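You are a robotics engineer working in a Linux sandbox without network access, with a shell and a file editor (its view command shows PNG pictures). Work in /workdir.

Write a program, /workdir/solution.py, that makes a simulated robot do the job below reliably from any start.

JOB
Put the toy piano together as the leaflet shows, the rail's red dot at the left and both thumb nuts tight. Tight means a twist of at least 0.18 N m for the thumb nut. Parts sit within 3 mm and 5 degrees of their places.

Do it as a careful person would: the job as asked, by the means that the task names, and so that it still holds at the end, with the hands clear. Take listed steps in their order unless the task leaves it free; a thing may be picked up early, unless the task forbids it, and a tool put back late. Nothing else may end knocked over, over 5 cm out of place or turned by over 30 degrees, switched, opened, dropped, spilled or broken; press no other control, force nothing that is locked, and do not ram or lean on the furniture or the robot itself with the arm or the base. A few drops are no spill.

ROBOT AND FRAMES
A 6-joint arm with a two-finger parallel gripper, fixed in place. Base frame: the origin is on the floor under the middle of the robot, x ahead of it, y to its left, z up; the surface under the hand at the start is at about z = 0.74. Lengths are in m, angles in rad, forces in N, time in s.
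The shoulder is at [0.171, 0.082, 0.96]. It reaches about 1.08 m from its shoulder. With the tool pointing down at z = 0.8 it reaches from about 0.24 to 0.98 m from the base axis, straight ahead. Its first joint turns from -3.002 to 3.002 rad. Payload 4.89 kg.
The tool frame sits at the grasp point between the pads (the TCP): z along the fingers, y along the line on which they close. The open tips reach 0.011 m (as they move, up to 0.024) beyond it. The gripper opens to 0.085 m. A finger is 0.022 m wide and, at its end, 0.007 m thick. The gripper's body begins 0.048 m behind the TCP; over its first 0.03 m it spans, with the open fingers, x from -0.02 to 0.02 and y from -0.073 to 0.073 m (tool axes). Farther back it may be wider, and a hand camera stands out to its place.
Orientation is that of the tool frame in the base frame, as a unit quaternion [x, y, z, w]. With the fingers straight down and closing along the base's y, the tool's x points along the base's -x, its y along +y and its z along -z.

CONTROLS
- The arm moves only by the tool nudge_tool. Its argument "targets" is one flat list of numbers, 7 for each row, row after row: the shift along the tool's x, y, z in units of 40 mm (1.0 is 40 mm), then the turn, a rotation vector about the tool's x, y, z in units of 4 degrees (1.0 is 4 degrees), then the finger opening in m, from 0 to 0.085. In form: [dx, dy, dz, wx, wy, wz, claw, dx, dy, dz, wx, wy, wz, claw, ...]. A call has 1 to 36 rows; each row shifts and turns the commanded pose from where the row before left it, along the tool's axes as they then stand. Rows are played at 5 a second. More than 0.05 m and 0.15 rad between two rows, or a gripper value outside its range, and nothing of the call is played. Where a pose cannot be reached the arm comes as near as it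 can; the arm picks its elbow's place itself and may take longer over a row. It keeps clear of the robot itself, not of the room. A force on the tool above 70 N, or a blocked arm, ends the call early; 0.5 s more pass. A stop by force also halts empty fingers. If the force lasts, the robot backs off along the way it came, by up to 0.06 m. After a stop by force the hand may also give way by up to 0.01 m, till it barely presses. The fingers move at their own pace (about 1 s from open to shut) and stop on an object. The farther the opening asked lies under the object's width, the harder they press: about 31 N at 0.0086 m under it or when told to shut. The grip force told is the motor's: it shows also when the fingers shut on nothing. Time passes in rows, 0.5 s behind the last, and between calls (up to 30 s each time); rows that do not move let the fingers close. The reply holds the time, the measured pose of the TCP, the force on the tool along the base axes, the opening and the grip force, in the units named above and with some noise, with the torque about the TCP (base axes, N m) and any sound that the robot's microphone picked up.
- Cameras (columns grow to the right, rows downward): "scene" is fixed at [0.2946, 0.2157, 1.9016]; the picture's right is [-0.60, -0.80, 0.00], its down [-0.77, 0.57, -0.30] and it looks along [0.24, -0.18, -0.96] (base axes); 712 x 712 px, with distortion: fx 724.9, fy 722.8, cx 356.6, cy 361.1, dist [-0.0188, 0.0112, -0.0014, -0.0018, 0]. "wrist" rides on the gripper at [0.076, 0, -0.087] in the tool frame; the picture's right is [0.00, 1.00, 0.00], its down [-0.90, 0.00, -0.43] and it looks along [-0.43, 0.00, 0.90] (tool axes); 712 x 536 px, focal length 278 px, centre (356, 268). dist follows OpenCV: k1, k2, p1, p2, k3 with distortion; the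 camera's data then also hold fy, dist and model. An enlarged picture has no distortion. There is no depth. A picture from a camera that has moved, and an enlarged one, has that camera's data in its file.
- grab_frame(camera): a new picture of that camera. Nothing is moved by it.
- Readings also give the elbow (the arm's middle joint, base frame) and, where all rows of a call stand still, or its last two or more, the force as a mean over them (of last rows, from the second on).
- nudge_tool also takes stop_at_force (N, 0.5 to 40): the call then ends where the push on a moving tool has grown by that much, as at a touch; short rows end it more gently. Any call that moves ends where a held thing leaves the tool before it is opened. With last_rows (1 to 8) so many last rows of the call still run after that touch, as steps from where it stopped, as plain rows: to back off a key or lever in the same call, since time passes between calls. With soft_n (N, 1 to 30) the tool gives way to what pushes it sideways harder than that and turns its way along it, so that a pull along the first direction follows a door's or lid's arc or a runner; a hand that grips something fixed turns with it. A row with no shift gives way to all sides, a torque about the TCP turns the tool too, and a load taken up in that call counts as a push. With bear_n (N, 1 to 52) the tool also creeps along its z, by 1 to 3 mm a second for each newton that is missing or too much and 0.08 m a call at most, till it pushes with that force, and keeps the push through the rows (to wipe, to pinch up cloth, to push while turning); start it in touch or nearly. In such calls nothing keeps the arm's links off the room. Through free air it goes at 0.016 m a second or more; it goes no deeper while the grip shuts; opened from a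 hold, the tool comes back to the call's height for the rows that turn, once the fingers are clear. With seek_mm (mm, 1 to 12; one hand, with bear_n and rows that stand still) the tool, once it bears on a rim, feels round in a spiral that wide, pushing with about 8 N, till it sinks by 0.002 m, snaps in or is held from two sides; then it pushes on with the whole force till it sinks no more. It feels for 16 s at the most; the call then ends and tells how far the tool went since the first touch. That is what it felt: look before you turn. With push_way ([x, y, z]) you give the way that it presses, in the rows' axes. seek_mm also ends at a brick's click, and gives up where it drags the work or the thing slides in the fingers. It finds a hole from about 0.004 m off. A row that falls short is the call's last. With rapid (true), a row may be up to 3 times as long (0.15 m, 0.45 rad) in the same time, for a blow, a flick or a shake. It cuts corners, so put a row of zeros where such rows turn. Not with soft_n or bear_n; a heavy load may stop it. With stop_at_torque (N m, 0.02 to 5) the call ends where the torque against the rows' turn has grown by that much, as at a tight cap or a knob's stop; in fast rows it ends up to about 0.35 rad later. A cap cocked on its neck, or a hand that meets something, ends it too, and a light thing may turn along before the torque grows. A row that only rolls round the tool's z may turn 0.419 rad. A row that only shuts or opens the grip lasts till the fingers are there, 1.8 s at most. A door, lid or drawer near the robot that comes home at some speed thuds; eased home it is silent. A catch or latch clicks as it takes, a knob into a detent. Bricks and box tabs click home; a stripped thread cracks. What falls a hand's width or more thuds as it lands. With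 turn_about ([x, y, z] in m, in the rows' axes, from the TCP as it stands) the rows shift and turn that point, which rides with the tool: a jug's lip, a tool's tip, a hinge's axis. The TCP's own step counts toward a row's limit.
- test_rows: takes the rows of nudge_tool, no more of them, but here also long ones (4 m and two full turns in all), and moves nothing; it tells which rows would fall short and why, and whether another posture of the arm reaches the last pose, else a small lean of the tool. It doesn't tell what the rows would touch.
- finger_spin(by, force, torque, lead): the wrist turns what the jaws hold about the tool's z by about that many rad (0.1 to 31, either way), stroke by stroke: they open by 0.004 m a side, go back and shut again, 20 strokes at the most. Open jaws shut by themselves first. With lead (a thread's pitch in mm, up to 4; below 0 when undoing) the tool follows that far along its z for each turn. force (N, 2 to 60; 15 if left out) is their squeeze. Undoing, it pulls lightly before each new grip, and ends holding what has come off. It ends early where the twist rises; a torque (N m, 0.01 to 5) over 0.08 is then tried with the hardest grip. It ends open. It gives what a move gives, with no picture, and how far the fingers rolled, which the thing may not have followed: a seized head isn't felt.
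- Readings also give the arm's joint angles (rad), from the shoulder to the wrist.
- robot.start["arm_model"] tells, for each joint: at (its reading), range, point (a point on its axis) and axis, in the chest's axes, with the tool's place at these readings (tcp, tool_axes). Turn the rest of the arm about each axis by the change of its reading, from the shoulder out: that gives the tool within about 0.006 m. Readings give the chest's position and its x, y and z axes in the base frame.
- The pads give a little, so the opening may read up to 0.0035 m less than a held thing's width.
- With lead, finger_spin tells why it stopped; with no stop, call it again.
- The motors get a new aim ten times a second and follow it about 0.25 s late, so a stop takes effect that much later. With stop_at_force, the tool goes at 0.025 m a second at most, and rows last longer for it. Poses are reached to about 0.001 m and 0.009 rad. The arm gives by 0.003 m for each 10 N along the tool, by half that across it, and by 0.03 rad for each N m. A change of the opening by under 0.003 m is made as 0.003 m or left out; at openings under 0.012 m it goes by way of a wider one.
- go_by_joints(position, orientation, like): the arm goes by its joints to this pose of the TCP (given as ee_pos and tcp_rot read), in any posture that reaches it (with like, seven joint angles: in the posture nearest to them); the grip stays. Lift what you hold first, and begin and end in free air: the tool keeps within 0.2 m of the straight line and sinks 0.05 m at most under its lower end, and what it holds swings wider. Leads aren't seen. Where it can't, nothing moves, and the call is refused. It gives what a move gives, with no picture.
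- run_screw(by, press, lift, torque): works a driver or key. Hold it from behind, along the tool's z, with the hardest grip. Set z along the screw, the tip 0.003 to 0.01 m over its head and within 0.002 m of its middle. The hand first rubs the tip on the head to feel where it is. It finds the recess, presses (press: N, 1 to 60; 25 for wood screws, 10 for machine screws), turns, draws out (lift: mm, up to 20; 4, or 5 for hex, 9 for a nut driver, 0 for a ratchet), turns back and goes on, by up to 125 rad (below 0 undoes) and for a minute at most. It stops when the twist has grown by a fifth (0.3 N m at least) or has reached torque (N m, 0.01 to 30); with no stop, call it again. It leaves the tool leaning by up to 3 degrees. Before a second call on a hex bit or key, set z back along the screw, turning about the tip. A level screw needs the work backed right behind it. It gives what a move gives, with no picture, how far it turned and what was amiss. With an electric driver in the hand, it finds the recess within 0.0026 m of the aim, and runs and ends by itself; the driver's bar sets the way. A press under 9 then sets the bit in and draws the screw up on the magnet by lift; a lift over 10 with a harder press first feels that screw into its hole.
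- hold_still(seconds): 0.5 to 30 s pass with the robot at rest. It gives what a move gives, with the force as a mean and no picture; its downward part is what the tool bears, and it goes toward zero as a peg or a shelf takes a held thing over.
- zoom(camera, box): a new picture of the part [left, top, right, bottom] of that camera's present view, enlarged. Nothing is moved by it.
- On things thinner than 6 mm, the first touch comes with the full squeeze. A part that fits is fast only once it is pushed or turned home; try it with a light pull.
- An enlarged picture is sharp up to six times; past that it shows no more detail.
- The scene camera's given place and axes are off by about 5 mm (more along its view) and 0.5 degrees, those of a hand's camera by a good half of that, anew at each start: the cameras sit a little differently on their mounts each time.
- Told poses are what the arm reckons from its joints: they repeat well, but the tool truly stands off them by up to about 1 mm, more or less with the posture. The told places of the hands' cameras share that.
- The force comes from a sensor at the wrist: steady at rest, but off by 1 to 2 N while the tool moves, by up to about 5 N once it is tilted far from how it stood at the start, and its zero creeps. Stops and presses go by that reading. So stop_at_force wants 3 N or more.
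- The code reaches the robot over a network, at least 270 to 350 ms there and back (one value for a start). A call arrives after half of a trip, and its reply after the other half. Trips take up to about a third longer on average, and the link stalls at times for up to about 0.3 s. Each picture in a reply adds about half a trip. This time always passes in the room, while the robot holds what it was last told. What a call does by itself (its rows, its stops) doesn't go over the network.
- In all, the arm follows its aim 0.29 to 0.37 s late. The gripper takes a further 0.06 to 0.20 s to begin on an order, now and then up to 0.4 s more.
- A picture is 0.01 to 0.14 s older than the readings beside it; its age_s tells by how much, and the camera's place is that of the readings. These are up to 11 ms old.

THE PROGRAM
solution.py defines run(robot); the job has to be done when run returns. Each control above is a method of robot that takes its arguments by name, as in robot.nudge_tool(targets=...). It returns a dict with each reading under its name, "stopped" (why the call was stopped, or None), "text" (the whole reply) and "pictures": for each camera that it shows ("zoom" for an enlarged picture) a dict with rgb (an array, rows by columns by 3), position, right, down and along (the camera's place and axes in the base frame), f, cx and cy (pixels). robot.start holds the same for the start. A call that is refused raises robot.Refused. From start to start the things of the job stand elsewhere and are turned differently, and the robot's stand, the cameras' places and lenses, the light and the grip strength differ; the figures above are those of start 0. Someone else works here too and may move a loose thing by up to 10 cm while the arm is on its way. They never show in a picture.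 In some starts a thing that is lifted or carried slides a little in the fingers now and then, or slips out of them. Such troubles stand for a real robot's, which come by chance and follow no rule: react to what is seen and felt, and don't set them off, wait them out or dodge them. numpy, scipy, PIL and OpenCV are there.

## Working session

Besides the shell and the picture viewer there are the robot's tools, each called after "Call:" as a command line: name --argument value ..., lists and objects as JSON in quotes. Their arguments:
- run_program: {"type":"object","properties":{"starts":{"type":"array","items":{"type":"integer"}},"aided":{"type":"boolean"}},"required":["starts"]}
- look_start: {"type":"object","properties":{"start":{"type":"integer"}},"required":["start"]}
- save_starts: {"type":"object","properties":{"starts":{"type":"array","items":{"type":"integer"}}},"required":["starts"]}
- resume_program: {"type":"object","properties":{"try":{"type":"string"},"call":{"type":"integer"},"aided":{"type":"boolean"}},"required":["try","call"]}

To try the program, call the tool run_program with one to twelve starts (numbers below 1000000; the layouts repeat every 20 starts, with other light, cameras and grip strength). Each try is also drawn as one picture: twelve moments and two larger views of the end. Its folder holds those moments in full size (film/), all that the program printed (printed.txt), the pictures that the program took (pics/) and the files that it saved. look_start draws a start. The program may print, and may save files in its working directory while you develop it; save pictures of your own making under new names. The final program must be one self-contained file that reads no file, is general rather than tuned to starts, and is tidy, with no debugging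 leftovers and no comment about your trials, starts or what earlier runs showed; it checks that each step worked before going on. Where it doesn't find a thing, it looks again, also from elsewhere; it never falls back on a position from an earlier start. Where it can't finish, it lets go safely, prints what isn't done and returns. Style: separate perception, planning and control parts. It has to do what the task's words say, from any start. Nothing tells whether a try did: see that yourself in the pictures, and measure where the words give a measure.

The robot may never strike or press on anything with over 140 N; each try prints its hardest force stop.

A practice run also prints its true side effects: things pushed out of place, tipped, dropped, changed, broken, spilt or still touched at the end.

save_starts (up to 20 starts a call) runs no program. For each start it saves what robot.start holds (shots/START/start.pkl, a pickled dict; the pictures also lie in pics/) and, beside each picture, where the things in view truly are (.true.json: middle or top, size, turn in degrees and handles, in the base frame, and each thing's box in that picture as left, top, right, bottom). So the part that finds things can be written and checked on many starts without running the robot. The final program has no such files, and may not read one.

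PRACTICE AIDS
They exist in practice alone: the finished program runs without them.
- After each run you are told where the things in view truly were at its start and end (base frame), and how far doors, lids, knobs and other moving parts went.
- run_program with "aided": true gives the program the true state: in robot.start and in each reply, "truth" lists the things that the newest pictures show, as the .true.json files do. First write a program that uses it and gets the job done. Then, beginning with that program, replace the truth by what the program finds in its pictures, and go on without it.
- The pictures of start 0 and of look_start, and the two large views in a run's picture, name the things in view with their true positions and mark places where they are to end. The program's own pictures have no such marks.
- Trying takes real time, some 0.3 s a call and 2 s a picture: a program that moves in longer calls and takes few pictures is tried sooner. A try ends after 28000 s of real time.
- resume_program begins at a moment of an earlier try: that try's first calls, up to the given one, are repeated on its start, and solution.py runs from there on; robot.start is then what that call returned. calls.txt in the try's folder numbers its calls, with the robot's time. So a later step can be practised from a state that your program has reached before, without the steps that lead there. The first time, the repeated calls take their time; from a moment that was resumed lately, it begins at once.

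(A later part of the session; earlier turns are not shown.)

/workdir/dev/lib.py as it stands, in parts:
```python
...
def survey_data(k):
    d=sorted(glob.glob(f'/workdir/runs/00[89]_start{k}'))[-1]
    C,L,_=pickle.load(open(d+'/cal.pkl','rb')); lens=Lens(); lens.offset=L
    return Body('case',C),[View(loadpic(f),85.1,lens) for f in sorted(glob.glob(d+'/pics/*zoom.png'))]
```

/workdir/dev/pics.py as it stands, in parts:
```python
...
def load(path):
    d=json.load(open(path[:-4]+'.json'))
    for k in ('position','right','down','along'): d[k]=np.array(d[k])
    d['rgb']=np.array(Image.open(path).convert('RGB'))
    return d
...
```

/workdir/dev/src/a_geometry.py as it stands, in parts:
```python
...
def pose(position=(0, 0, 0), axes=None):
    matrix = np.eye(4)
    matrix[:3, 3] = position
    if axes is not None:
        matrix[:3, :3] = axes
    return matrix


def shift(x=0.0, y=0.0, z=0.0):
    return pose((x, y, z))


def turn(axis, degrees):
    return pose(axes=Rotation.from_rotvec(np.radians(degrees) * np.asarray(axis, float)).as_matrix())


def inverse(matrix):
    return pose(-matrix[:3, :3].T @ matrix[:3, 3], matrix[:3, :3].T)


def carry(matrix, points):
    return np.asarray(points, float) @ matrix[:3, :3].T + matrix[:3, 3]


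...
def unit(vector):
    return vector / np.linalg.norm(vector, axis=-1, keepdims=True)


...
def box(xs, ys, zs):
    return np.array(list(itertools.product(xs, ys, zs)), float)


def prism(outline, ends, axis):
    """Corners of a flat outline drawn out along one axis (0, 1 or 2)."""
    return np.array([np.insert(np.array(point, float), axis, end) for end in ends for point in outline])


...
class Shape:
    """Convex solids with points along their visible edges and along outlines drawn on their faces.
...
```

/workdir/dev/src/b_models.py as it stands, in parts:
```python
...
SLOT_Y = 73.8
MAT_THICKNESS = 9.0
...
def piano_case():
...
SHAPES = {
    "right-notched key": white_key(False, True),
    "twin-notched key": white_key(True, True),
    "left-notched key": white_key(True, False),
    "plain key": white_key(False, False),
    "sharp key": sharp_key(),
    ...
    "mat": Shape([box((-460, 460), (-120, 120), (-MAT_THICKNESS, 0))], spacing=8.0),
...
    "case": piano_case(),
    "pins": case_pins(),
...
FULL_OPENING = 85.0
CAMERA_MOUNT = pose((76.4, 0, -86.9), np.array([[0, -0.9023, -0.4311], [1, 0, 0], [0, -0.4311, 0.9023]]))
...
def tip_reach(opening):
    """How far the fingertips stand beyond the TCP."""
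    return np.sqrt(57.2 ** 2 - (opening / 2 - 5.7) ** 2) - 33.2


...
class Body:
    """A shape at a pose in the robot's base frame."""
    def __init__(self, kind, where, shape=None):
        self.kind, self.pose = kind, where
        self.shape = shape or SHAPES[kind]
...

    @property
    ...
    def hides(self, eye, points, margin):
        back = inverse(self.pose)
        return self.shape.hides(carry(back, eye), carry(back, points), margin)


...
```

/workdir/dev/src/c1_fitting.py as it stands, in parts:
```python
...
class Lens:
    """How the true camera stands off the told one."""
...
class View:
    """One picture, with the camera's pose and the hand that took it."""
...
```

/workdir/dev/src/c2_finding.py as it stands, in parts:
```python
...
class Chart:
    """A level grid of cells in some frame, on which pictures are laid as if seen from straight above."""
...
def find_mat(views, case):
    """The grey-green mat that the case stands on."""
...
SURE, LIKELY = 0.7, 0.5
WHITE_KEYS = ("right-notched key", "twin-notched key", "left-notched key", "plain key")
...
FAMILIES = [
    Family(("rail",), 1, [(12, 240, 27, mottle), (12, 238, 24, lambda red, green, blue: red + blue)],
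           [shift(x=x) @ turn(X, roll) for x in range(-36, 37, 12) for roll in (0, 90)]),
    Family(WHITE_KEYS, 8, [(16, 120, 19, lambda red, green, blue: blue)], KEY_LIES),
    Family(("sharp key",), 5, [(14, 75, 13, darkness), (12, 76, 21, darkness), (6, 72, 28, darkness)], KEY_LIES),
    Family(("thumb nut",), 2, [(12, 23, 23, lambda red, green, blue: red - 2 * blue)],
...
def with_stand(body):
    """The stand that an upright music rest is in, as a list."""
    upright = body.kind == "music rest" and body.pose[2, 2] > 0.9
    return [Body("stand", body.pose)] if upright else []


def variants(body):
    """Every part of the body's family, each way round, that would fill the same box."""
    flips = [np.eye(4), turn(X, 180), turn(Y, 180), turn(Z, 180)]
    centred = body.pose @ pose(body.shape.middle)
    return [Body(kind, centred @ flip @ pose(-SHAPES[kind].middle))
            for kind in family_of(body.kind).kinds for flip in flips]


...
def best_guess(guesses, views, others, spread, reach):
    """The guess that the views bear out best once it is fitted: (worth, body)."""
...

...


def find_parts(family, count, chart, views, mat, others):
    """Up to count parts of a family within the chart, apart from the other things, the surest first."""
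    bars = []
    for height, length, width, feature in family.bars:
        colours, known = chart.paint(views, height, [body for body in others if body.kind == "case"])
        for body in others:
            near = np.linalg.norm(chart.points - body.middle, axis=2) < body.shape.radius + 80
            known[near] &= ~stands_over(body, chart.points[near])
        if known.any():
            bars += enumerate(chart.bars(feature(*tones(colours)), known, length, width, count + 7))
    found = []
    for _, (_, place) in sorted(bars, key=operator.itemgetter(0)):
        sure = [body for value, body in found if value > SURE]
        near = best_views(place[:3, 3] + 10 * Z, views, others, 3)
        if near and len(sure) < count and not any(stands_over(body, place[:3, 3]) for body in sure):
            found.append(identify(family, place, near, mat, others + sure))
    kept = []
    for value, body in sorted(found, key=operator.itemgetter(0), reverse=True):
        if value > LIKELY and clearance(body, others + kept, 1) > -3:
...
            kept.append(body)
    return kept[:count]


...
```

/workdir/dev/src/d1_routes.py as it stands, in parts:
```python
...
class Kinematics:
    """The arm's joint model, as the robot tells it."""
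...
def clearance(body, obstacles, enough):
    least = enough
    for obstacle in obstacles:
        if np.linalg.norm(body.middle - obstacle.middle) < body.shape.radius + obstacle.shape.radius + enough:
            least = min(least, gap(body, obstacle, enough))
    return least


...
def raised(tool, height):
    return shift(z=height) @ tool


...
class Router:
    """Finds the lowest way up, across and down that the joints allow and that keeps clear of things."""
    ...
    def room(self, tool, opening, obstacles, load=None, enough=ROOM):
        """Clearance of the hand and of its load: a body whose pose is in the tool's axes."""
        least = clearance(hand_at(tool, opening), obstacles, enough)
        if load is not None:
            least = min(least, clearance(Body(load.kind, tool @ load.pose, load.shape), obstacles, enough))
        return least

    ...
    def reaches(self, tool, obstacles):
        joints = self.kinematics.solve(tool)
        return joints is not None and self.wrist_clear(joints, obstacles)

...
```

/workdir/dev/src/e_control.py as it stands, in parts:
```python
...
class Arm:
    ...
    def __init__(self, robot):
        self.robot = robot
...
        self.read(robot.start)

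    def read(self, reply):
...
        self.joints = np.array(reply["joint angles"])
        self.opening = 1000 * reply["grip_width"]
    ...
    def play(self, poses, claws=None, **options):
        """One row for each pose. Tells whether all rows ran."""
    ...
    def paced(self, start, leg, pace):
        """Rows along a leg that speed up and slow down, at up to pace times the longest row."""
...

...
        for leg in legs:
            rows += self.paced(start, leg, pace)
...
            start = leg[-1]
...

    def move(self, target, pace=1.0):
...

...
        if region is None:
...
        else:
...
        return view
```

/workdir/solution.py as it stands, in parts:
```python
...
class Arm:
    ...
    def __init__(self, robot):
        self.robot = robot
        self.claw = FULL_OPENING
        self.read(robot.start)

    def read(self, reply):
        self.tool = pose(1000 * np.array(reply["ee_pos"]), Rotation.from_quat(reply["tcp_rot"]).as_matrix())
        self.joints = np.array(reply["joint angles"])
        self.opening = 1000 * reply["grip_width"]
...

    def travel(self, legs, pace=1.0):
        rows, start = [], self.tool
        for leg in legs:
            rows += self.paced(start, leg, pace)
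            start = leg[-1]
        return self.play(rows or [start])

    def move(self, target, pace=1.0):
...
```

```bash
cd /workdir; python3 - <<'E'
p='/workdir/dev/src/c2_finding.py'
s=open(p).read()
s=s.replace('''        if value > LIKELY and clearance(body, others + kept, 1) > -3:
            body.value = value
            kept.append(body)
    return kept[:count]
''','''        if value > LIKELY and clearance(body, others + kept, 1) > -3:
            body.worth = value
            kept.append(body)
    return kept[:count]
''')
s=s.replace('''def find_parts(''','''def recheck(body, views, others):
    """The part as closer views show it, or None if it isn't there."""
    value, found = best_guess(variants(body), views, others, (3, 3, 2, 3, 2, 3), 8)
    found.worth = value
    return found if value > LIKELY else None


def find_parts(''')
open(p,'w').write(s)
p='/workdir/dev/src/b_models.py'
s=open(p).read()
s=s.replace('''        self.shape = shape or SHAPES[kind]
''','''        self.shape = shape or SHAPES[kind]
        self.worth = 0.0
''')
s=s.replace('''    "case": piano_case(),''','''    "table": Shape([box((-900, 900), (-700, 700), (-60, -MAT_THICKNESS))], spacing=200.0),
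    "leaflet": Shape([prism([(0, -9), (190, 280), (300, -9)], (-80, 620), 0)], spacing=30.0),
    "case": piano_case(),''')
open(p,'w').write(s)
p='/workdir/dev/src/e_control.py'
s=open(p).read()
s=s.replace('''        self.claw = FULL_OPENING
        self.read(robot.start)

    def read(self, reply):
        self.tool = pose(1000 * np.array(reply["ee_pos"]), Rotation.from_quat(reply["tcp_rot"]).as_matrix())
''','''        self.claw, self.lens, self.offset = FULL_OPENING, Lens(), np.eye(4)
        self.read(robot.start)

    def read(self, reply):
        self.tool = pose(1000 * np.array(reply["ee_pos"]), Rotation.from_quat(reply["tcp_rot"]).as_matrix()) @ self.offset
''')
s=s.replace('''    def travel(self, legs, pace=1.0):
        rows, start = [], self.tool
        for leg in legs:
            rows += self.paced(start, leg, pace)
            start = leg[-1]
        return self.play(rows or [start])
''','''    def travel(self, legs, pace=1.0, claw=None):
        """Follows the legs; the fingers go to claw once the first leg is behind."""
        rows, claws, start = [], [], self.tool
        for leg in legs:
            rows += self.paced(start, leg, pace)
            claws += [self.claw if claw is None or leg is legs[0] else claw] * (len(rows) - len(claws))
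            start = leg[-1]
        if claw is not None and abs(claw - self.claw) > 1:
            waits = max(0, 5 - claws.count(claw))
            rows, claws = rows + [start] * waits, claws + [claw] * waits
        return self.play(rows, claws) if rows else True
''')
a=s.index('    def photograph')
s=s[:a]+'''    def photograph(self, region=None, opening=None):
        """A view from the hand's camera. From here on the tool's pose is reckoned from that view's."""
        if region is None:
            picture = self.robot.grab_frame(camera="wrist")["pictures"]["wrist"]
        else:
            picture = self.robot.zoom(camera="wrist", box=[round(edge) for edge in region])["pictures"]["zoom"]
        view = View(picture, self.opening if opening is None else opening, self.lens)
        self.offset, self.tool = self.offset @ inverse(self.tool) @ view.tool, view.tool
        return view
'''
open(p,'w').write(s)
E
cat > dev/src/d2_grips.py <<'E'


class Bench:
    """What is known of the things on the table."""

    def __init__(self, case):
        self.case, self.mat, self.stand = case, None, None
        self.loose, self.seated = [], []

    def seat(self, kind, place):
        return Body(kind, self.case.pose @ place)

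    def solids(self, without=None):
        """The things that can hide one another."""
        parts = [self.seat(*seated) for seated in self.seated] + [body for body in self.loose if body is not without]
        return [self.case, *parts] + [self.stand] * bool(self.stand)

    def obstacles(self, without=None):
        """All that the hand has to keep clear of. The leaflet leans back from behind the mat and the parts."""
        ground = (self.mat or self.case).pose
        corners = carry(inverse(ground), np.vstack([body.corners for body in self.solids()]))
        foot = max(SHAPES["mat"].high[1], corners[corners[:, 0] > 0, 1].max()) + 5
        fixed = [Body("pins", self.case.pose), Body("table", ground), Body("leaflet", ground @ shift(y=foot))]
        return self.solids(without) + fixed + [self.mat] * bool(self.mat)


class Grip:
    """The tool's pose in a part's axes while it holds the part, and the part's width between the pads."""

    def __init__(self, tip, closing, approach, width):
        self.width = width
        self.tool = pose(tip - approach * tip_reach(width), np.c_[np.cross(closing, approach), closing, approach])


def fitting_grips(kind):
    """The grips in which a part can go to its seat, the handiest first."""
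    def from_above(tips, closing, width, leans=(0,)):
        return [Grip(np.array(tip) + 8 * abs(np.sin(np.radians(lean))) * Z, side * closing,
                     carry(turn(closing, lean), -Z), width) for lean in leans for tip in tips for side in (1, -1)]

    if kind in WHITE_KEYS:
        return from_above([(0, -77, 10.8), (0, -92, 10.8)], X, 22.2, (0, 12, -12))
    if kind == "sharp key":
        return from_above([(0, -34, 21), (0, -48, 21)], X, 10.8, (0, 12, -12))
    if kind == "rail":
        return [Grip(np.array([side * 104, 0, 10]), -side * Y, carry(turn(Y, side * 50), -Z), 25.8) for side in (1, -1)]
    if kind == "thumb nut":
        return from_above([(0, 0, 5.5)], X, 25.2)[:1]
    return from_above([(0, 0, 58)], Y, 6.0, (0, 12, -12))


def pinches(kind):
    """Boxes within a part whose two faces across an axis the pads can bear on: (axis, low corner, high corner)."""
    if kind in WHITE_KEYS:
        return [(0, (-11.1, -108, 0), (11.1, -66, 16.8)), (2, (-11, -108, 0), (11, -66, 16.8)),
                (2, (-5.5, -66, 0), (5.5, 0, 16.8))]
    if kind == "sharp key":
        return [(0, (-5.4, -63, 0), (5.4, -15, 27.8)), (1, (-5.4, -63.4, 0), (5.4, 11.9, 16.8))]
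    if kind == "rail":
        return [(1, (-118, -12.9, 0), (118, 12.9, 13.8))]
    if kind == "thumb nut":
        return [(0, (-12.6, -3.5, 4.5), (12.6, 3.5, 15.5))]
    return [(1, (-55, -3, 20), (55, 3, 70))]


def stances(kind):
    """The part's axes that may point up when it is set down, the most useful first."""
    return [Z] + {"sharp key": [X, -X], "thumb nut": [Y, -Y]}.get(kind, [Y] * (kind in WHITE_KEYS))


def alike(body):
    """The body in each pose in which it is just the same."""
    angles = range(0, 360, 30) if body.kind == "thumb nut" else [0]
    return [Body(body.kind, body.pose @ turn(Z, angle)) for angle in angles]


def turning_grips(kind, ups):
    """Grips that keep the pads off the ground whichever of the part's directions in ups points up, the best first."""
    shape, ranked = SHAPES[kind], []
    for axis, low, high in pinches(kind):
        closing, low, high = np.eye(3)[axis], np.array(low), np.array(high)
        if np.abs(ups @ closing).max() > 0.35:
            continue

        def spread_over(margin, spacing):
            counts = np.minimum(30, (high - low + 2 * margin) / spacing).astype(int) + 1
            lines = [np.linspace(a - margin, b + margin, count) for a, b, count in zip(low, high, counts)]
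            lines[axis] = [(low[axis] + high[axis]) / 2]
            return box(*lines)

        face, width = spread_over(0, 1.0), (high - low)[axis]
        area = np.prod(high - low) / width
        for angle in range(0, 360, 9):
            approach = carry(turn(closing, angle), np.roll(closing, 1))
            steepness, aside = (ups @ -approach).min(), np.cross(closing, approach)
            if steepness < 0.57:
                continue
            tips = spread_over(6, 0.7)
            dip = 11 * np.abs(ups @ aside) + (width / 2 + 7) * np.abs(ups @ closing)
            tips = tips[(tips @ ups.T - dip > (shape.corners @ ups.T).min(axis=0) + 2).all(axis=1)]
            behind, beside = ((tips @ way)[:, None] - face @ way for way in (approach, aside))
            covered = (behind > 0) & (behind < 30) & (np.abs(beside) < 11)
            share = covered.mean(axis=1)
            off_middle = np.linalg.norm(covered @ face / np.maximum(covered.sum(axis=1), 1)[:, None] - shape.middle, axis=1)
            score = np.minimum(share * area, 160) / 160 + steepness - off_middle / 150
            score[share * area < min(30, area / 2)] = -np.inf
            sections = np.floor((tips - shape.middle)[:, (high - low).argmax()] / 18 + 0.5)
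            for section in np.unique(sections[np.isfinite(score)]):
                best = np.where(sections == section, score, -np.inf).argmax()
                ranked += [(score[best], Grip(tips[best], side * closing, approach, width)) for side in (1, -1)]
    return [grip for _, grip in sorted(ranked, key=operator.itemgetter(0), reverse=True)]


class Plan:
    """How to take a part, and where to put it down if it can't go straight to its seat."""

    def __init__(self, body, grip, opening, spot=None):
        self.body, self.grip, self.opening, self.spot = body, grip, opening, spot
        self.tool = body.pose @ grip.tool


class Planner:
    """Chooses grips and places that are within reach and leave the hand room."""

    STAND_OFF = 55.0

    def __init__(self, router, bench):
        self.router, self.bench = router, bench

    def opening_for(self, body, grip, obstacles):
        """The widest opening with which the hand can come to the grip or leave it, or None."""
        tool = body.pose @ grip.tool
        way = [tool @ shift(z=-back) for back in (0, 10, 25, self.STAND_OFF)]
        if tool[2, 2] > -0.5 or self.router.room(tool, grip.width, obstacles, enough=1.5) < 1.2:
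            return None
        if not all(self.router.reaches(place, obstacles) for place in way[::3]):
            return None
        for margin in (9, 6, 4):
            opening = min(FULL_OPENING, grip.width + 2 * margin)
            if all(self.router.room(place, opening, [body, *obstacles], enough=2) >= 2 for place in way):
                return opening
        return None

    def release_height(self, seat, grip, opening):
        """How far over its seat a part has to be let go for the opening fingers to stay clear of the piano."""
        obstacles = self.bench.obstacles()
        for height in np.arange(0, 14, 0.5):
            tool = raised(seat.pose @ grip.tool, height)
            if min(self.router.room(tool, width, obstacles, enough=1) for width in (grip.width, opening)) > 0.7:
                return height
        return np.inf

    def can_seat(self, seat, grip):
        tool, obstacles = seat.pose @ grip.tool, self.bench.obstacles()
        return (all(self.router.reaches(raised(tool, height), obstacles) for height in (0, 45))
                and self.release_height(seat, grip, grip.width + 5) <= GREATEST_DROP)

    def straight_to(self, seat, part):
        """A plan that takes the part to its seat in one grip, or None."""
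        obstacles = self.bench.obstacles(without=part)
        for grip in fitting_grips(part.kind):
            bodies = [body for body in alike(part) if abs((body.pose @ grip.tool)[2, 1]) < 0.3]
            plans = (Plan(body, grip, self.opening_for(body, grip, obstacles)) for body in self.handiest(bodies, grip))
            plan = next((plan for plan in plans if plan.opening), None)
            if plan and self.can_seat(seat, grip):
                return plan
        return None

    def handiest(self, bodies, grip):
        """The poses in the order of how plainly the camera sees the part, and how little the wrist has to turn."""
        def awkwardness(body):
            tool = body.pose @ grip.tool
            eye, outward = carry(tool @ shift(z=-self.STAND_OFF), CAMERA_MOUNT[:3, 3]), unit(tool[:3, 3] * (1, 1, 0))
            hidden = np.any([other.hides(eye, carry(body.pose, body.shape.points[::8]), 0)
                             for other in self.bench.solids() if other.kind != body.kind], axis=0).mean()
            return 8 * hidden + 4 * abs(tool[2, 1]) + tool[:3, 0] @ outward / 4

        return sorted(bodies, key=awkwardness)

    def by_way_of_table(self, part):
        """A plan that sets the part down in the open, upright or nearer to upright, or None."""
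        obstacles = self.bench.obstacles(without=part)
        for up in stances(part.kind):
            for body in sorted(alike(part), key=lambda body: abs(body.pose[2, 0]))[:2]:
                if up[2] == 0 and body.pose[2, :3] @ up > 0.7:
                    continue
                for grip in turning_grips(body.kind, np.array([body.pose[2, :3], up])):
                    opening = self.opening_for(body, grip, obstacles)
                    spot = opening and self.free_spot(body, grip, up, obstacles)
                    if spot:
                        return Plan(body, grip, opening, spot)
        return None

    def free_spot(self, body, grip, up, obstacles):
        """The part standing on the bare table before the mat, where that grip can leave it, or None."""
        mat = self.bench.mat
        level = pose(axes=Rotation.align_vectors([Z], [body.pose[:3, :3] @ up])[0].as_matrix() @ body.pose[:3, :3])
        places = carry(mat.pose, box(range(-330, 331, 55), (-200, -250), [-MAT_THICKNESS]))
        standing = [thing for thing in obstacles if thing.kind != "table"]
        for place in sorted(places, key=lambda place: np.linalg.norm(place - body.middle)):
            for angle in (0, 45, -45, 90, -90, 135, -135, 180):
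                spot = Body(body.kind, pose(place) @ turn(Z, angle) @ level @ pose(-body.shape.middle))
                spot.pose = raised(spot.pose, place[2] - spot.corners[:, 2].min())
                if clearance(spot, standing, 30) >= 30 and self.opening_for(spot, grip, obstacles):
                    return spot
        return None


GREATEST_DROP = 9.0
E
git init -q . 2>/dev/null; mv dev/src/d_planning.py dev/src/d1_routes.py
cat > /tmp/t10.py <<'E'
exec(open('/workdir/dev/lib.py').read())
for k in map(int,sys.argv[1:]):
    case,views=survey_data(k); mat=find_mat(views,case); f=f'/tmp/bench{k}.pkl'
    bench=Bench(case); bench.mat=mat
    if not os.path.exists(f):
        ch=Chart(case.pose,(-580,580),(-340,170),1.5)
        for fam in FAMILIES: bench.loose+=find_parts(fam,fam.count,ch,views,mat,bench.solids())
        pickle.dump([(b.kind,b.pose) for b in bench.loose],open(f,'wb'))
    bench.loose=[Body(*a) for a in pickle.load(open(f,'rb'))]
    bench.stand=with_stand(bench.loose[-1])[0]
    kin=Kinematics(pickle.load(open(f'/workdir/shots/{k%20}/start.pkl','rb'))); pl=Planner(Router(kin),bench); print('==',k)
    seats={'rail':shift(0,13,34),'thumb nut':shift(-107,13,60),'music rest':shift(0,SLOT_Y,128),'sharp key':shift(0,13,16)}
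    for b in bench.loose:
        t=time.time(); seat=bench.seat(b.kind,seats.get(b.kind,shift(-82.25,13,16)))
        p=pl.straight_to(seat,b); how='direct'
        if not p: p=pl.by_way_of_table(b); how='table'
        if how!='direct' or p.opening<p.grip.width+17 or time.time()-t>1:
            print(b.kind,carry(inverse(case.pose),b.middle).round(),how,p and (p.opening,p.grip.width,carry(p.grip.tool,(0,0,tip_reach(p.grip.width))).round(1),p.grip.tool[:3,2],p.spot and p.spot.pose[2,:3]),round(time.time()-t,1))
E
export OMP_NUM_THREADS=1 OPENBLAS_NUM_THREADS=1; (python3 /tmp/t10.py 127 128 135 136 > /tmp/o1 2>&1 &  python3 /tmp/t10.py 109 125 132 102 >/tmp/o2 2>&1; wait); cat /tmp/o1 /tmp/o2 | sed 's/np.float64//g; s/array//g' | cut -c1-170
```

```text
== 127
rail [292.  74.   8.] table ((43.8), (25.8), ([0. , 0. , 2.6]), ([ 0.,  0., -1.]), ([0., 0., 1.])) 0.2
sharp key [-405. -146.    0.] table (85.0, (75.3), ([ -6.1, -25.8,   9.4]), ([ 0.59,  0.  , -0.81]), ([0., 0., 1.])) 0.1
thumb nut [-326.   94.    8.] table ((43.2), (25.2), ([ 0. , -7.4,  3.9]), ([ 0.  , -0.16, -0.99]), ([-0., -0.,  1.])) 0.1
thumb nut [-447.   82.    8.] table ((43.2), (25.2), ([0. , 6.7, 5.4]), ([ 0.  ,  0.31, -0.95]), ([-0.,  0.,  1.])) 0.1
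== 128
rail [359.  70.   8.] table ((43.8), (25.8), ([0. , 0. , 2.6]), ([ 0.,  0., -1.]), ([ 0., -0.,  1.])) 0.1
twin-notched key [-150.  -69.    9.] direct (34.2, 22.2, ([  0. , -77. ,  10.8]), ([ 0.,  0., -1.]), None) 0.1
right-notched key [-250.   23.    9.] table None 0.4
left-notched key [  25. -160.    1.] table ((28.8), (16.8), ([  0. , -56.4,   8.4]), ([-0.71, -0.71,  0.  ]), ([-0.,  1., -0.])) 0.1
sharp key [-481.  -29.   -3.] table (85.0, (75.3), ([  6.1, -25.8,   9.4]), ([-0.59,  0.  , -0.81]), ([-0.,  0.,  1.])) 0.0
== 135
rail [357. 106.   8.] table ((43.8), (25.8), ([0. , 0. , 2.6]), ([ 0.,  0., -1.]), ([-0., -0.,  1.])) 0.1
sharp key [391. -34.  15.] table None 0.3
sharp key [391. -34.  14.] table None 0.3
thumb nut [-475.   55.    4.] table ((37.2), (25.2), ([ 0. ,  3.9, 11.5]), ([ 0.  ,  0.81, -0.59]), ([ 0., -0.,  1.])) 0.1
== 136
rail [280.  45.   8.] table ((43.8), (25.8), ([0. , 0. , 2.6]), ([ 0.,  0., -1.]), ([-0.,  0.,  1.])) 0.1
left-notched key [ -17. -158.    2.] table ((24.8), (16.8), ([  0. , -56.4,   8.4]), ([-0.71, -0.71,  0.  ]), ([ 0.,  1., -0.])) 0.0
sharp key [ 430. -116.   14.] table None 0.3
sharp key [ 429. -115.   14.] table None 0.3
thumb nut [-345.   42.    7.] table ((43.2), (25.2), ([ 0. , -7.4,  3.1]), ([ 0., -0., -1.]), ([-0.,  0.,  1.])) 0.1
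thumb nut [-457.   63.    8.] table ((43.2), (25.2), ([ 0. , -7.4,  2.3]), ([ 0., -0., -1.]), ([-0.,  0.,  1.])) 0.0
== 109
rail [280.  47.   8.] table ((43.8), (25.8), ([0. , 0. , 2.6]), ([ 0.,  0., -1.]), ([-0., -0.,  1.])) 0.2
left-notched key [-323.  -66.    9.] direct (30.2, 22.2, ([  0. , -77. ,  10.8]), ([ 0.,  0., -1.]), None) 0.1
== 125
rail [314.  75.   7.] table ((43.8), (25.8), ([0. , 0. , 2.6]), ([ 0.,  0., -1.]), ([0., 0., 1.])) 0.1
left-notched key [-310.  -91.    9.] direct (30.2, 22.2, ([  0. , -92. ,  12.5]), ([ 0.  ,  0.21, -0.98]), None) 0.1
twin-notched key [-272.  -66.    9.] table None 0.8
sharp key [ 348. -231.    5.] table None 0.3
sharp key [ 348. -232.    3.] table None 0.2
thumb nut [-408.   78.    7.] table ((43.2), (25.2), ([ 0. , -7.4,  2.3]), ([ 0., -0., -1.]), ([-0., -0.,  1.])) 0.0
thumb nut [-264.   84.    7.] table None 0.2
== 132
rail [453.  20.   8.] table ((43.8), (25.8), ([0. , 0. , 2.6]), ([ 0.,  0., -1.]), ([0., 0., 1.])) 0.1
thumb nut [-469.  111.    4.] table ((43.2), (25.2), ([0. , 8.1, 8.5]), ([ 0.  ,  0.59, -0.81]), ([-0.,  0.,  1.])) 0.1
== 102
rail [280.  46.   8.] table ((43.8), (25.8), ([0. , 0. , 2.6]), ([ 0.,  0., -1.]), ([ 0., -0.,  1.])) 0.1
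thumb nut [-468.  110.    2.] table ((43.2), (25.2), ([0. , 6.7, 5.4]), ([ 0.  ,  0.31, -0.95]), ([0., 0., 1.])) 0.1
```

```bash
cd /workdir; ls; ls dev dev/src; wc -l dev/src/*.py; cat dev/build.sh; cat dev/src/a_geometry.py
```

```text
dev
pics
runs
shots
solution.py
start0
dev:
ba.py
basic.py
build.sh
cal.pkl
calib.py
collect.py
lib.py
mont.py
pics.py
src

dev/src:
a_geometry.py
b_models.py
c1_fitting.py
c2_finding.py
d1_routes.py
d2_grips.py
e_control.py
  156 dev/src/a_geometry.py
  166 dev/src/b_models.py
  198 dev/src/c1_fitting.py
  243 dev/src/c2_finding.py
  178 dev/src/d1_routes.py
  209 dev/src/d2_grips.py
   97 dev/src/e_control.py
 1247 total
#!/bin/bash
# build.sh [extra files...] : concatenates sources into solution.py
cd /workdir/dev
cat src/[a-e]*.py "$@" > ../solution.py
python3 -c "import ast;ast.parse(open('/workdir/solution.py').read())"
import functools
import itertools
import operator

import cv2
import numpy as np
from scipy.spatial import ConvexHull
from scipy.spatial.transform import Rotation

# =============================================================================
# Geometry. Lengths are in mm, angles in degrees, poses are 4 x 4 matrices.
# =============================================================================

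X, Y, Z = np.eye(3)


def pose(position=(0, 0, 0), axes=None):
    matrix = np.eye(4)
    matrix[:3, 3] = position
    if axes is not None:
        matrix[:3, :3] = axes
    return matrix


def shift(x=0.0, y=0.0, z=0.0):
    return pose((x, y, z))


def turn(axis, degrees):
    return pose(axes=Rotation.from_rotvec(np.radians(degrees) * np.asarray(axis, float)).as_matrix())


def inverse(matrix):
    return pose(-matrix[:3, :3].T @ matrix[:3, 3], matrix[:3, :3].T)


def carry(matrix, points):
    return np.asarray(points, float) @ matrix[:3, :3].T + matrix[:3, 3]


def step(vector):
    """The pose for a shift (first three numbers) and a rotation vector (last three)."""
    return pose(vector[:3], Rotation.from_rotvec(np.radians(vector[3:])).as_matrix())


def difference(start, end):
    """The step that leads from one pose to another, in the axes of the first."""
    relative = inverse(start) @ end
    return np.r_[relative[:3, 3], np.degrees(Rotation.from_matrix(relative[:3, :3]).as_rotvec())]


def nearest_rotation(matrix):
    left, _, right = np.linalg.svd(matrix)
    return left @ right


def unit(vector):
    return vector / np.linalg.norm(vector, axis=-1, keepdims=True)


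def heading(vector):
    return np.degrees(np.arctan2(vector[1], vector[0]))


def wrapped(degrees):
    return (degrees + 180) % 360 - 180


def box(xs, ys, zs):
    return np.array(list(itertools.product(xs, ys, zs)), float)


def prism(outline, ends, axis):
    """Corners of a flat outline drawn out along one axis (0, 1 or 2)."""
    return np.array([np.insert(np.array(point, float), axis, end) for end in ends for point in outline])


def ring(x, y, radius, sides=16):
    angles = 2 * np.pi * (np.arange(sides) + 0.5) / sides
    return np.c_[x + radius * np.cos(angles), y + radius * np.sin(angles)]


class Solid:
    """The convex hull of some corners."""

    def __init__(self, corners):
        hull = ConvexHull(corners)
        self.corners, planes = hull.points[hull.vertices], hull.equations
        self.planes = planes[np.unique(planes.round(4) + 0.0, axis=0, return_index=True)[1]]

    def distance(self, points):
        """Negative inside; outside, at most the true distance."""
        return (points @ self.planes[:, :3].T + self.planes[:, 3]).max(axis=-1)

    def edges(self):
        """Two corner numbers and two face normals for each edge."""
        on_face = np.abs(self.corners @ self.planes[:, :3].T + self.planes[:, 3]) < 1e-4
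        for a, b in itertools.combinations(range(len(self.planes)), 2):
            shared = np.flatnonzero(on_face[:, a] & on_face[:, b])
            if len(shared) == 2:
                yield shared[0], shared[1], self.planes[a, :3], self.planes[b, :3]

    def hides(self, eye, points, margin):
        """Whether the sight lines from the eye to the points pass through the solid, grown by margin."""
        at_eye = self.planes[:, :3] @ eye + self.planes[:, 3] - margin
        slope = (points - eye) @ self.planes[:, :3].T
        slope[np.abs(slope) < 1e-9] = 1e-9
        crossing = -at_eye / slope
        enters = np.where(slope < 0, crossing, 0).max(axis=1)
        leaves = np.where(slope > 0, crossing, 1).min(axis=1)
        return np.maximum(enters, 0) < np.minimum(leaves, 1)


class Shape:
    """Convex solids with points along their visible edges and along outlines drawn on their faces.

    Spots tell one side from another: a point that is poor in blue, a bluer one near it, and their face's normal.
    """

    def __init__(self, solids, marks=(), spots=(), spacing=2.5):
        self.spots = np.array(spots, float).reshape(-1, 3, 3)
        self.solids = [Solid(corners) for corners in solids]
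        self.corners = np.vstack([solid.corners for solid in self.solids])
        self.low, self.high = self.corners.min(axis=0), self.corners.max(axis=0)
        self.middle = (self.low + self.high) / 2
        self.radius = np.linalg.norm(self.high - self.low) / 2
        lines = [(solid.corners[i], solid.corners[j], first, second)
                 for solid in self.solids for i, j, first, second in solid.edges()]
        for outline, normal in marks:
            lines += [(a, b, normal, normal) for a, b in zip(outline, np.roll(outline, 1, axis=0))]
        rows = []
        for a, b, first, second in lines:
            count = max(1, round(np.linalg.norm(b - a) / spacing))
            rows += [(a + (b - a) * (k + 0.5) / count, unit(b - a), first, second) for k in range(count)]
        points, along, first, second = np.array(rows).transpose(1, 0, 2)
        free = np.ones(len(points), bool)
        for face, other in ((first, second), (second, first)):
            inward = np.cross(face, along)
            inward *= -np.sign((inward * other).sum(axis=1, keepdims=True).round(6))
            free &= self.distance(points + 0.1 * face + 0.2 * inward) > 0
        self.points, self.along, self.normals = points, along, np.stack([first, second], 1)
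        self.keep(free)

    def keep(self, chosen):
        self.points, self.along, self.normals = self.points[chosen], self.along[chosen], self.normals[chosen]

    def distance(self, points):
        return np.min([solid.distance(points) for solid in self.solids], axis=0)

    def hides(self, eye, points, margin):
        hidden = np.zeros(len(points), bool)
        sight = unit(points - eye)
        near = np.linalg.norm(np.cross(sight, self.middle - eye), axis=1) < self.radius + abs(margin)
        if near.any():
            hidden[near] = np.any([solid.hides(eye, points[near], margin) for solid in self.solids], axis=0)
        return hidden
```

```bash
cd /workdir; cat dev/src/b_models.py
```

```text
# =============================================================================
# Models of the kit and of the hand.
# Kit axes: x to the player's right, y away from the player, z up.
# =============================================================================

KEY_PITCH = 23.5
PIN_ROW = 13.0        # y of the pins under the keys' tails, and of the studs
FELT_TOP = 16.0
CHEEK_TOP = 34.0
STUD_X = 107.0
STUD_TOP = 60.0
LID_TOP = 128.0
SLOT_Y = 73.8
MAT_THICKNESS = 9.0
TABLE_HEIGHT = 740.0


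def hole(x, y, radius, z, normal):
    return prism(ring(x, y, radius), [z], 2), normal


def white_key(left_notch, right_notch):
    """The origin is the lower end of the hole through the tail."""
    height, half, tail = 16.8, 11.1, 5.5
    if left_notch or right_notch:
        solids = [box((-half, half), (-108.1, -65.2), (0, height)),
                  box((-tail if left_notch else -half, tail if right_notch else half), (-65.2, 11.9), (0, height))]
    else:
        solids = [box((-half, half), (-108.1, 11.9), (0, height))]
    holes = [(0, height, Z), (0, 0, -Z), (-89, 0, -Z)]
    return Shape(solids, [hole(0, y, 2.4, z, normal) for y, z, normal in holes],
                 [((0, y, z), (0, y - 7, z), normal) for y, z, normal in holes])


def sharp_key():
    sides = (-5.4, 5.4)
    raised = prism([(-63.4, 0), (-15, 0), (-15, 27.8), (-61.4, 27.8), (-63.4, 24.2)], sides, 0)
    return Shape([raised, box(sides, (-15, 11.9), (0, 16.8))],
                 [hole(0, 0, 2.5, 16.8, Z), hole(0, 0, 2.5, 0, -Z), hole(0, -51, 2.5, 0, -Z)], spacing=1.8)


def key_rail():
    holes = [hole(x, 0, 3.6, z, normal) for x in (-STUD_X, STUD_X) for z, normal in ((13.8, Z), (0, -Z))]
    dots = [hole((k - 3.5) * KEY_PITCH, 0, 9.2, 13.8, Z) for k in range(8)]
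    warm_end = [((-k * KEY_PITCH + 6.5, 0, 13.8), (k * KEY_PITCH + 6.5, 0, 13.8), Z) for k in (1.5, 2.5, 3.5)]
    return Shape([box((-118.9, 118.9), (-12.9, 12.9), (0, 13.8))], holes + dots, warm_end)


def thumb_nut():
    """A twelve-sided knob, its flats square to x and y, on a round boss."""
    return Shape([prism(ring(0, 0, 13.05, 12), (4.5, 15.5), 2), prism(ring(0, 0, 9, 12), (0, 4.5), 2)],
                 [hole(0, 0, 3.25, 15.5, Z), hole(0, 0, 3.25, 0, -Z)], spacing=1.6)


def music_rest():
    half = [(55, 0), (55, 62.2), (40, 71.2), (15, 76.1)]
    sheet = prism([(-48, 18), (48, 18), (48, 60), (-48, 60)], [-3], 1)
    red_notes = [((x, -3, 23.3), (x / 2, -3, 22), -Y) for x in (-36.3, 35.7)]
    return Shape([prism(half + [(-x, z) for x, z in half], (-3, 3), 1)], [(sheet, -Y)], red_notes)


def piano_case():
    inner, outer, cheek = 95.5, 118.5, 33.7
    solids = [box((-inner, inner), (26.4, 52.5), (0, cheek)),
              box((-inner, inner), (-104, -96.8), (0, 20.8)),
              box((-inner, inner), (-96.8, 26.4), (0, FELT_TOP)),
              box((-outer, outer), (52.5, 100.9), (0, 122.7)),
              box((-122.5, 122.5), (48.2, 103.4), (122.7, 127.5))]
    for side in (-1, 1):
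        wall = [(3.3, 127.5), (10.3, 127.5), (10.3, 140.1), (5.2, 140.1), (3.3, 137.2)]
        solids += [box((side * inner, side * outer), (-104, 52.5), (0, cheek)),
                   prism([(SLOT_Y + side * y, z) for y, z in wall], (-61.2, 61.2), 0),
                   box((side * 55.8, side * 61.2), (SLOT_Y - 3.3, SLOT_Y + 3.3), (127.5, 137.2))]
    shape = Shape(solids, spacing=3.0)
    shape.keep(shape.points[:, 2] > 3)
    return shape


def case_pins():
    """The rows of pins and the studs, as obstacles."""
    rows = [box((-84.3, 84.3), (y - 2, y + 2), (FELT_TOP, top)) for y, top in ((PIN_ROW, 32.3), (-76, 28.2))]
    rows.append(box((-72.5, 49), (-40, -36), (FELT_TOP, 32.3)))
    return Shape(rows + [prism(ring(x, PIN_ROW, 3.2, 8), (CHEEK_TOP, STUD_TOP), 2) for x in (-STUD_X, STUD_X)])


SHAPES = {
    "right-notched key": white_key(False, True),
    "twin-notched key": white_key(True, True),
    "left-notched key": white_key(True, False),
    "plain key": white_key(False, False),
    "sharp key": sharp_key(),
    "rail": key_rail(),
    "thumb nut": thumb_nut(),
    "music rest": music_rest(),
    "stand": Shape([box((-61.3, 61.3), (-10.3, 10.3), (0, 11.5))]),
    "mat": Shape([box((-460, 460), (-120, 120), (-MAT_THICKNESS, 0))], spacing=8.0),
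    "table": Shape([box((-900, 900), (-700, 700), (-60, -MAT_THICKNESS))], spacing=200.0),
    "leaflet": Shape([prism([(0, -9), (190, 280), (300, -9)], (-80, 620), 0)], spacing=30.0),
    "case": piano_case(),
    "pins": case_pins(),
}

FULL_OPENING = 85.0
CAMERA_MOUNT = pose((76.4, 0, -86.9), np.array([[0, -0.9023, -0.4311], [1, 0, 0], [0, -0.4311, 0.9023]]))
CAMERA_FOCAL, CAMERA_CENTRE = 278.0, np.array([356.0, 268.0])


def tip_reach(opening):
    """How far the fingertips stand beyond the TCP."""
    return np.sqrt(57.2 ** 2 - (opening / 2 - 5.7) ** 2) - 33.2


@functools.lru_cache(maxsize=None)
def hand_shape(opening, with_camera):
    """Fingers, links, palm and camera in the tool's axes, for an opening in whole mm."""
    tip, face = tip_reach(opening), opening / 2
    pivot = np.array([face + 7.8, tip - 44])
    knuckle = np.array([np.interp(opening, (0, 22, 60, 85), values)
                        for values in ((54.5, 58.2, 61.5, 60.6), (-63, -68.6, -79, -87.1))])

    def link(start, end, radius, half_width):
        return prism(np.vstack([ring(*start, radius, 8), ring(*end, radius, 8)]), (-half_width, half_width), 0)

    finger = [box((-11, 11), (face, face + 7), (tip - 38, tip)),
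              prism([(face + 7, tip - 6.5), (face + 10, tip - 6.5), (face + 13.5, tip - 11), (face + 13.5, tip - 44),
                     (face + 7, tip - 44)], (-8, 8), 0),
              link(pivot, pivot + (16.8, -6.3), 7.8, 13.5),
              link(pivot + (16.8, -6.3), knuckle, 7.8, 13.5),
              link(pivot, (13.5, -77.2), 6.8, 19.5),
              link(knuckle, (31, -84), 9, 7)]
    body = [prism([(-15, -47), (15, -47), (42, -80), (38, -100), (-38, -100), (-42, -80)], (-19.5, 19.5), 0),
            prism(ring(0, 0, 40, 12), (-100, -290), 2),
            box((-55, -30), (-22, 22), (-122, -80))]
    camera = [prism([(88, -80), (97, -106), (73, -117), (63, -91)], (-14, 14), 1),
              prism([(70, -100), (75, -113), (37, -129), (37, -113)], (-8, 8), 1)]
    return Shape(finger + [corners * (1, -1, 1) for corners in finger] + body + camera * with_camera, spacing=4.0)


class Body:
    """A shape at a pose in the robot's base frame."""

    def __init__(self, kind, where, shape=None):
        self.kind, self.pose = kind, where
        self.shape = shape or SHAPES[kind]
        self.worth = 0.0

    @property
    def middle(self):
        return carry(self.pose, self.shape.middle)

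    @property
    def corners(self):
        return carry(self.pose, self.shape.corners)

    def distance(self, points):
        return self.shape.distance(carry(inverse(self.pose), points))

    def hides(self, eye, points, margin):
        back = inverse(self.pose)
        return self.shape.hides(carry(back, eye), carry(back, points), margin)


def hand_at(tool, opening, with_camera=True):
    return Body("hand", tool, hand_shape(round(opening), with_camera))
```

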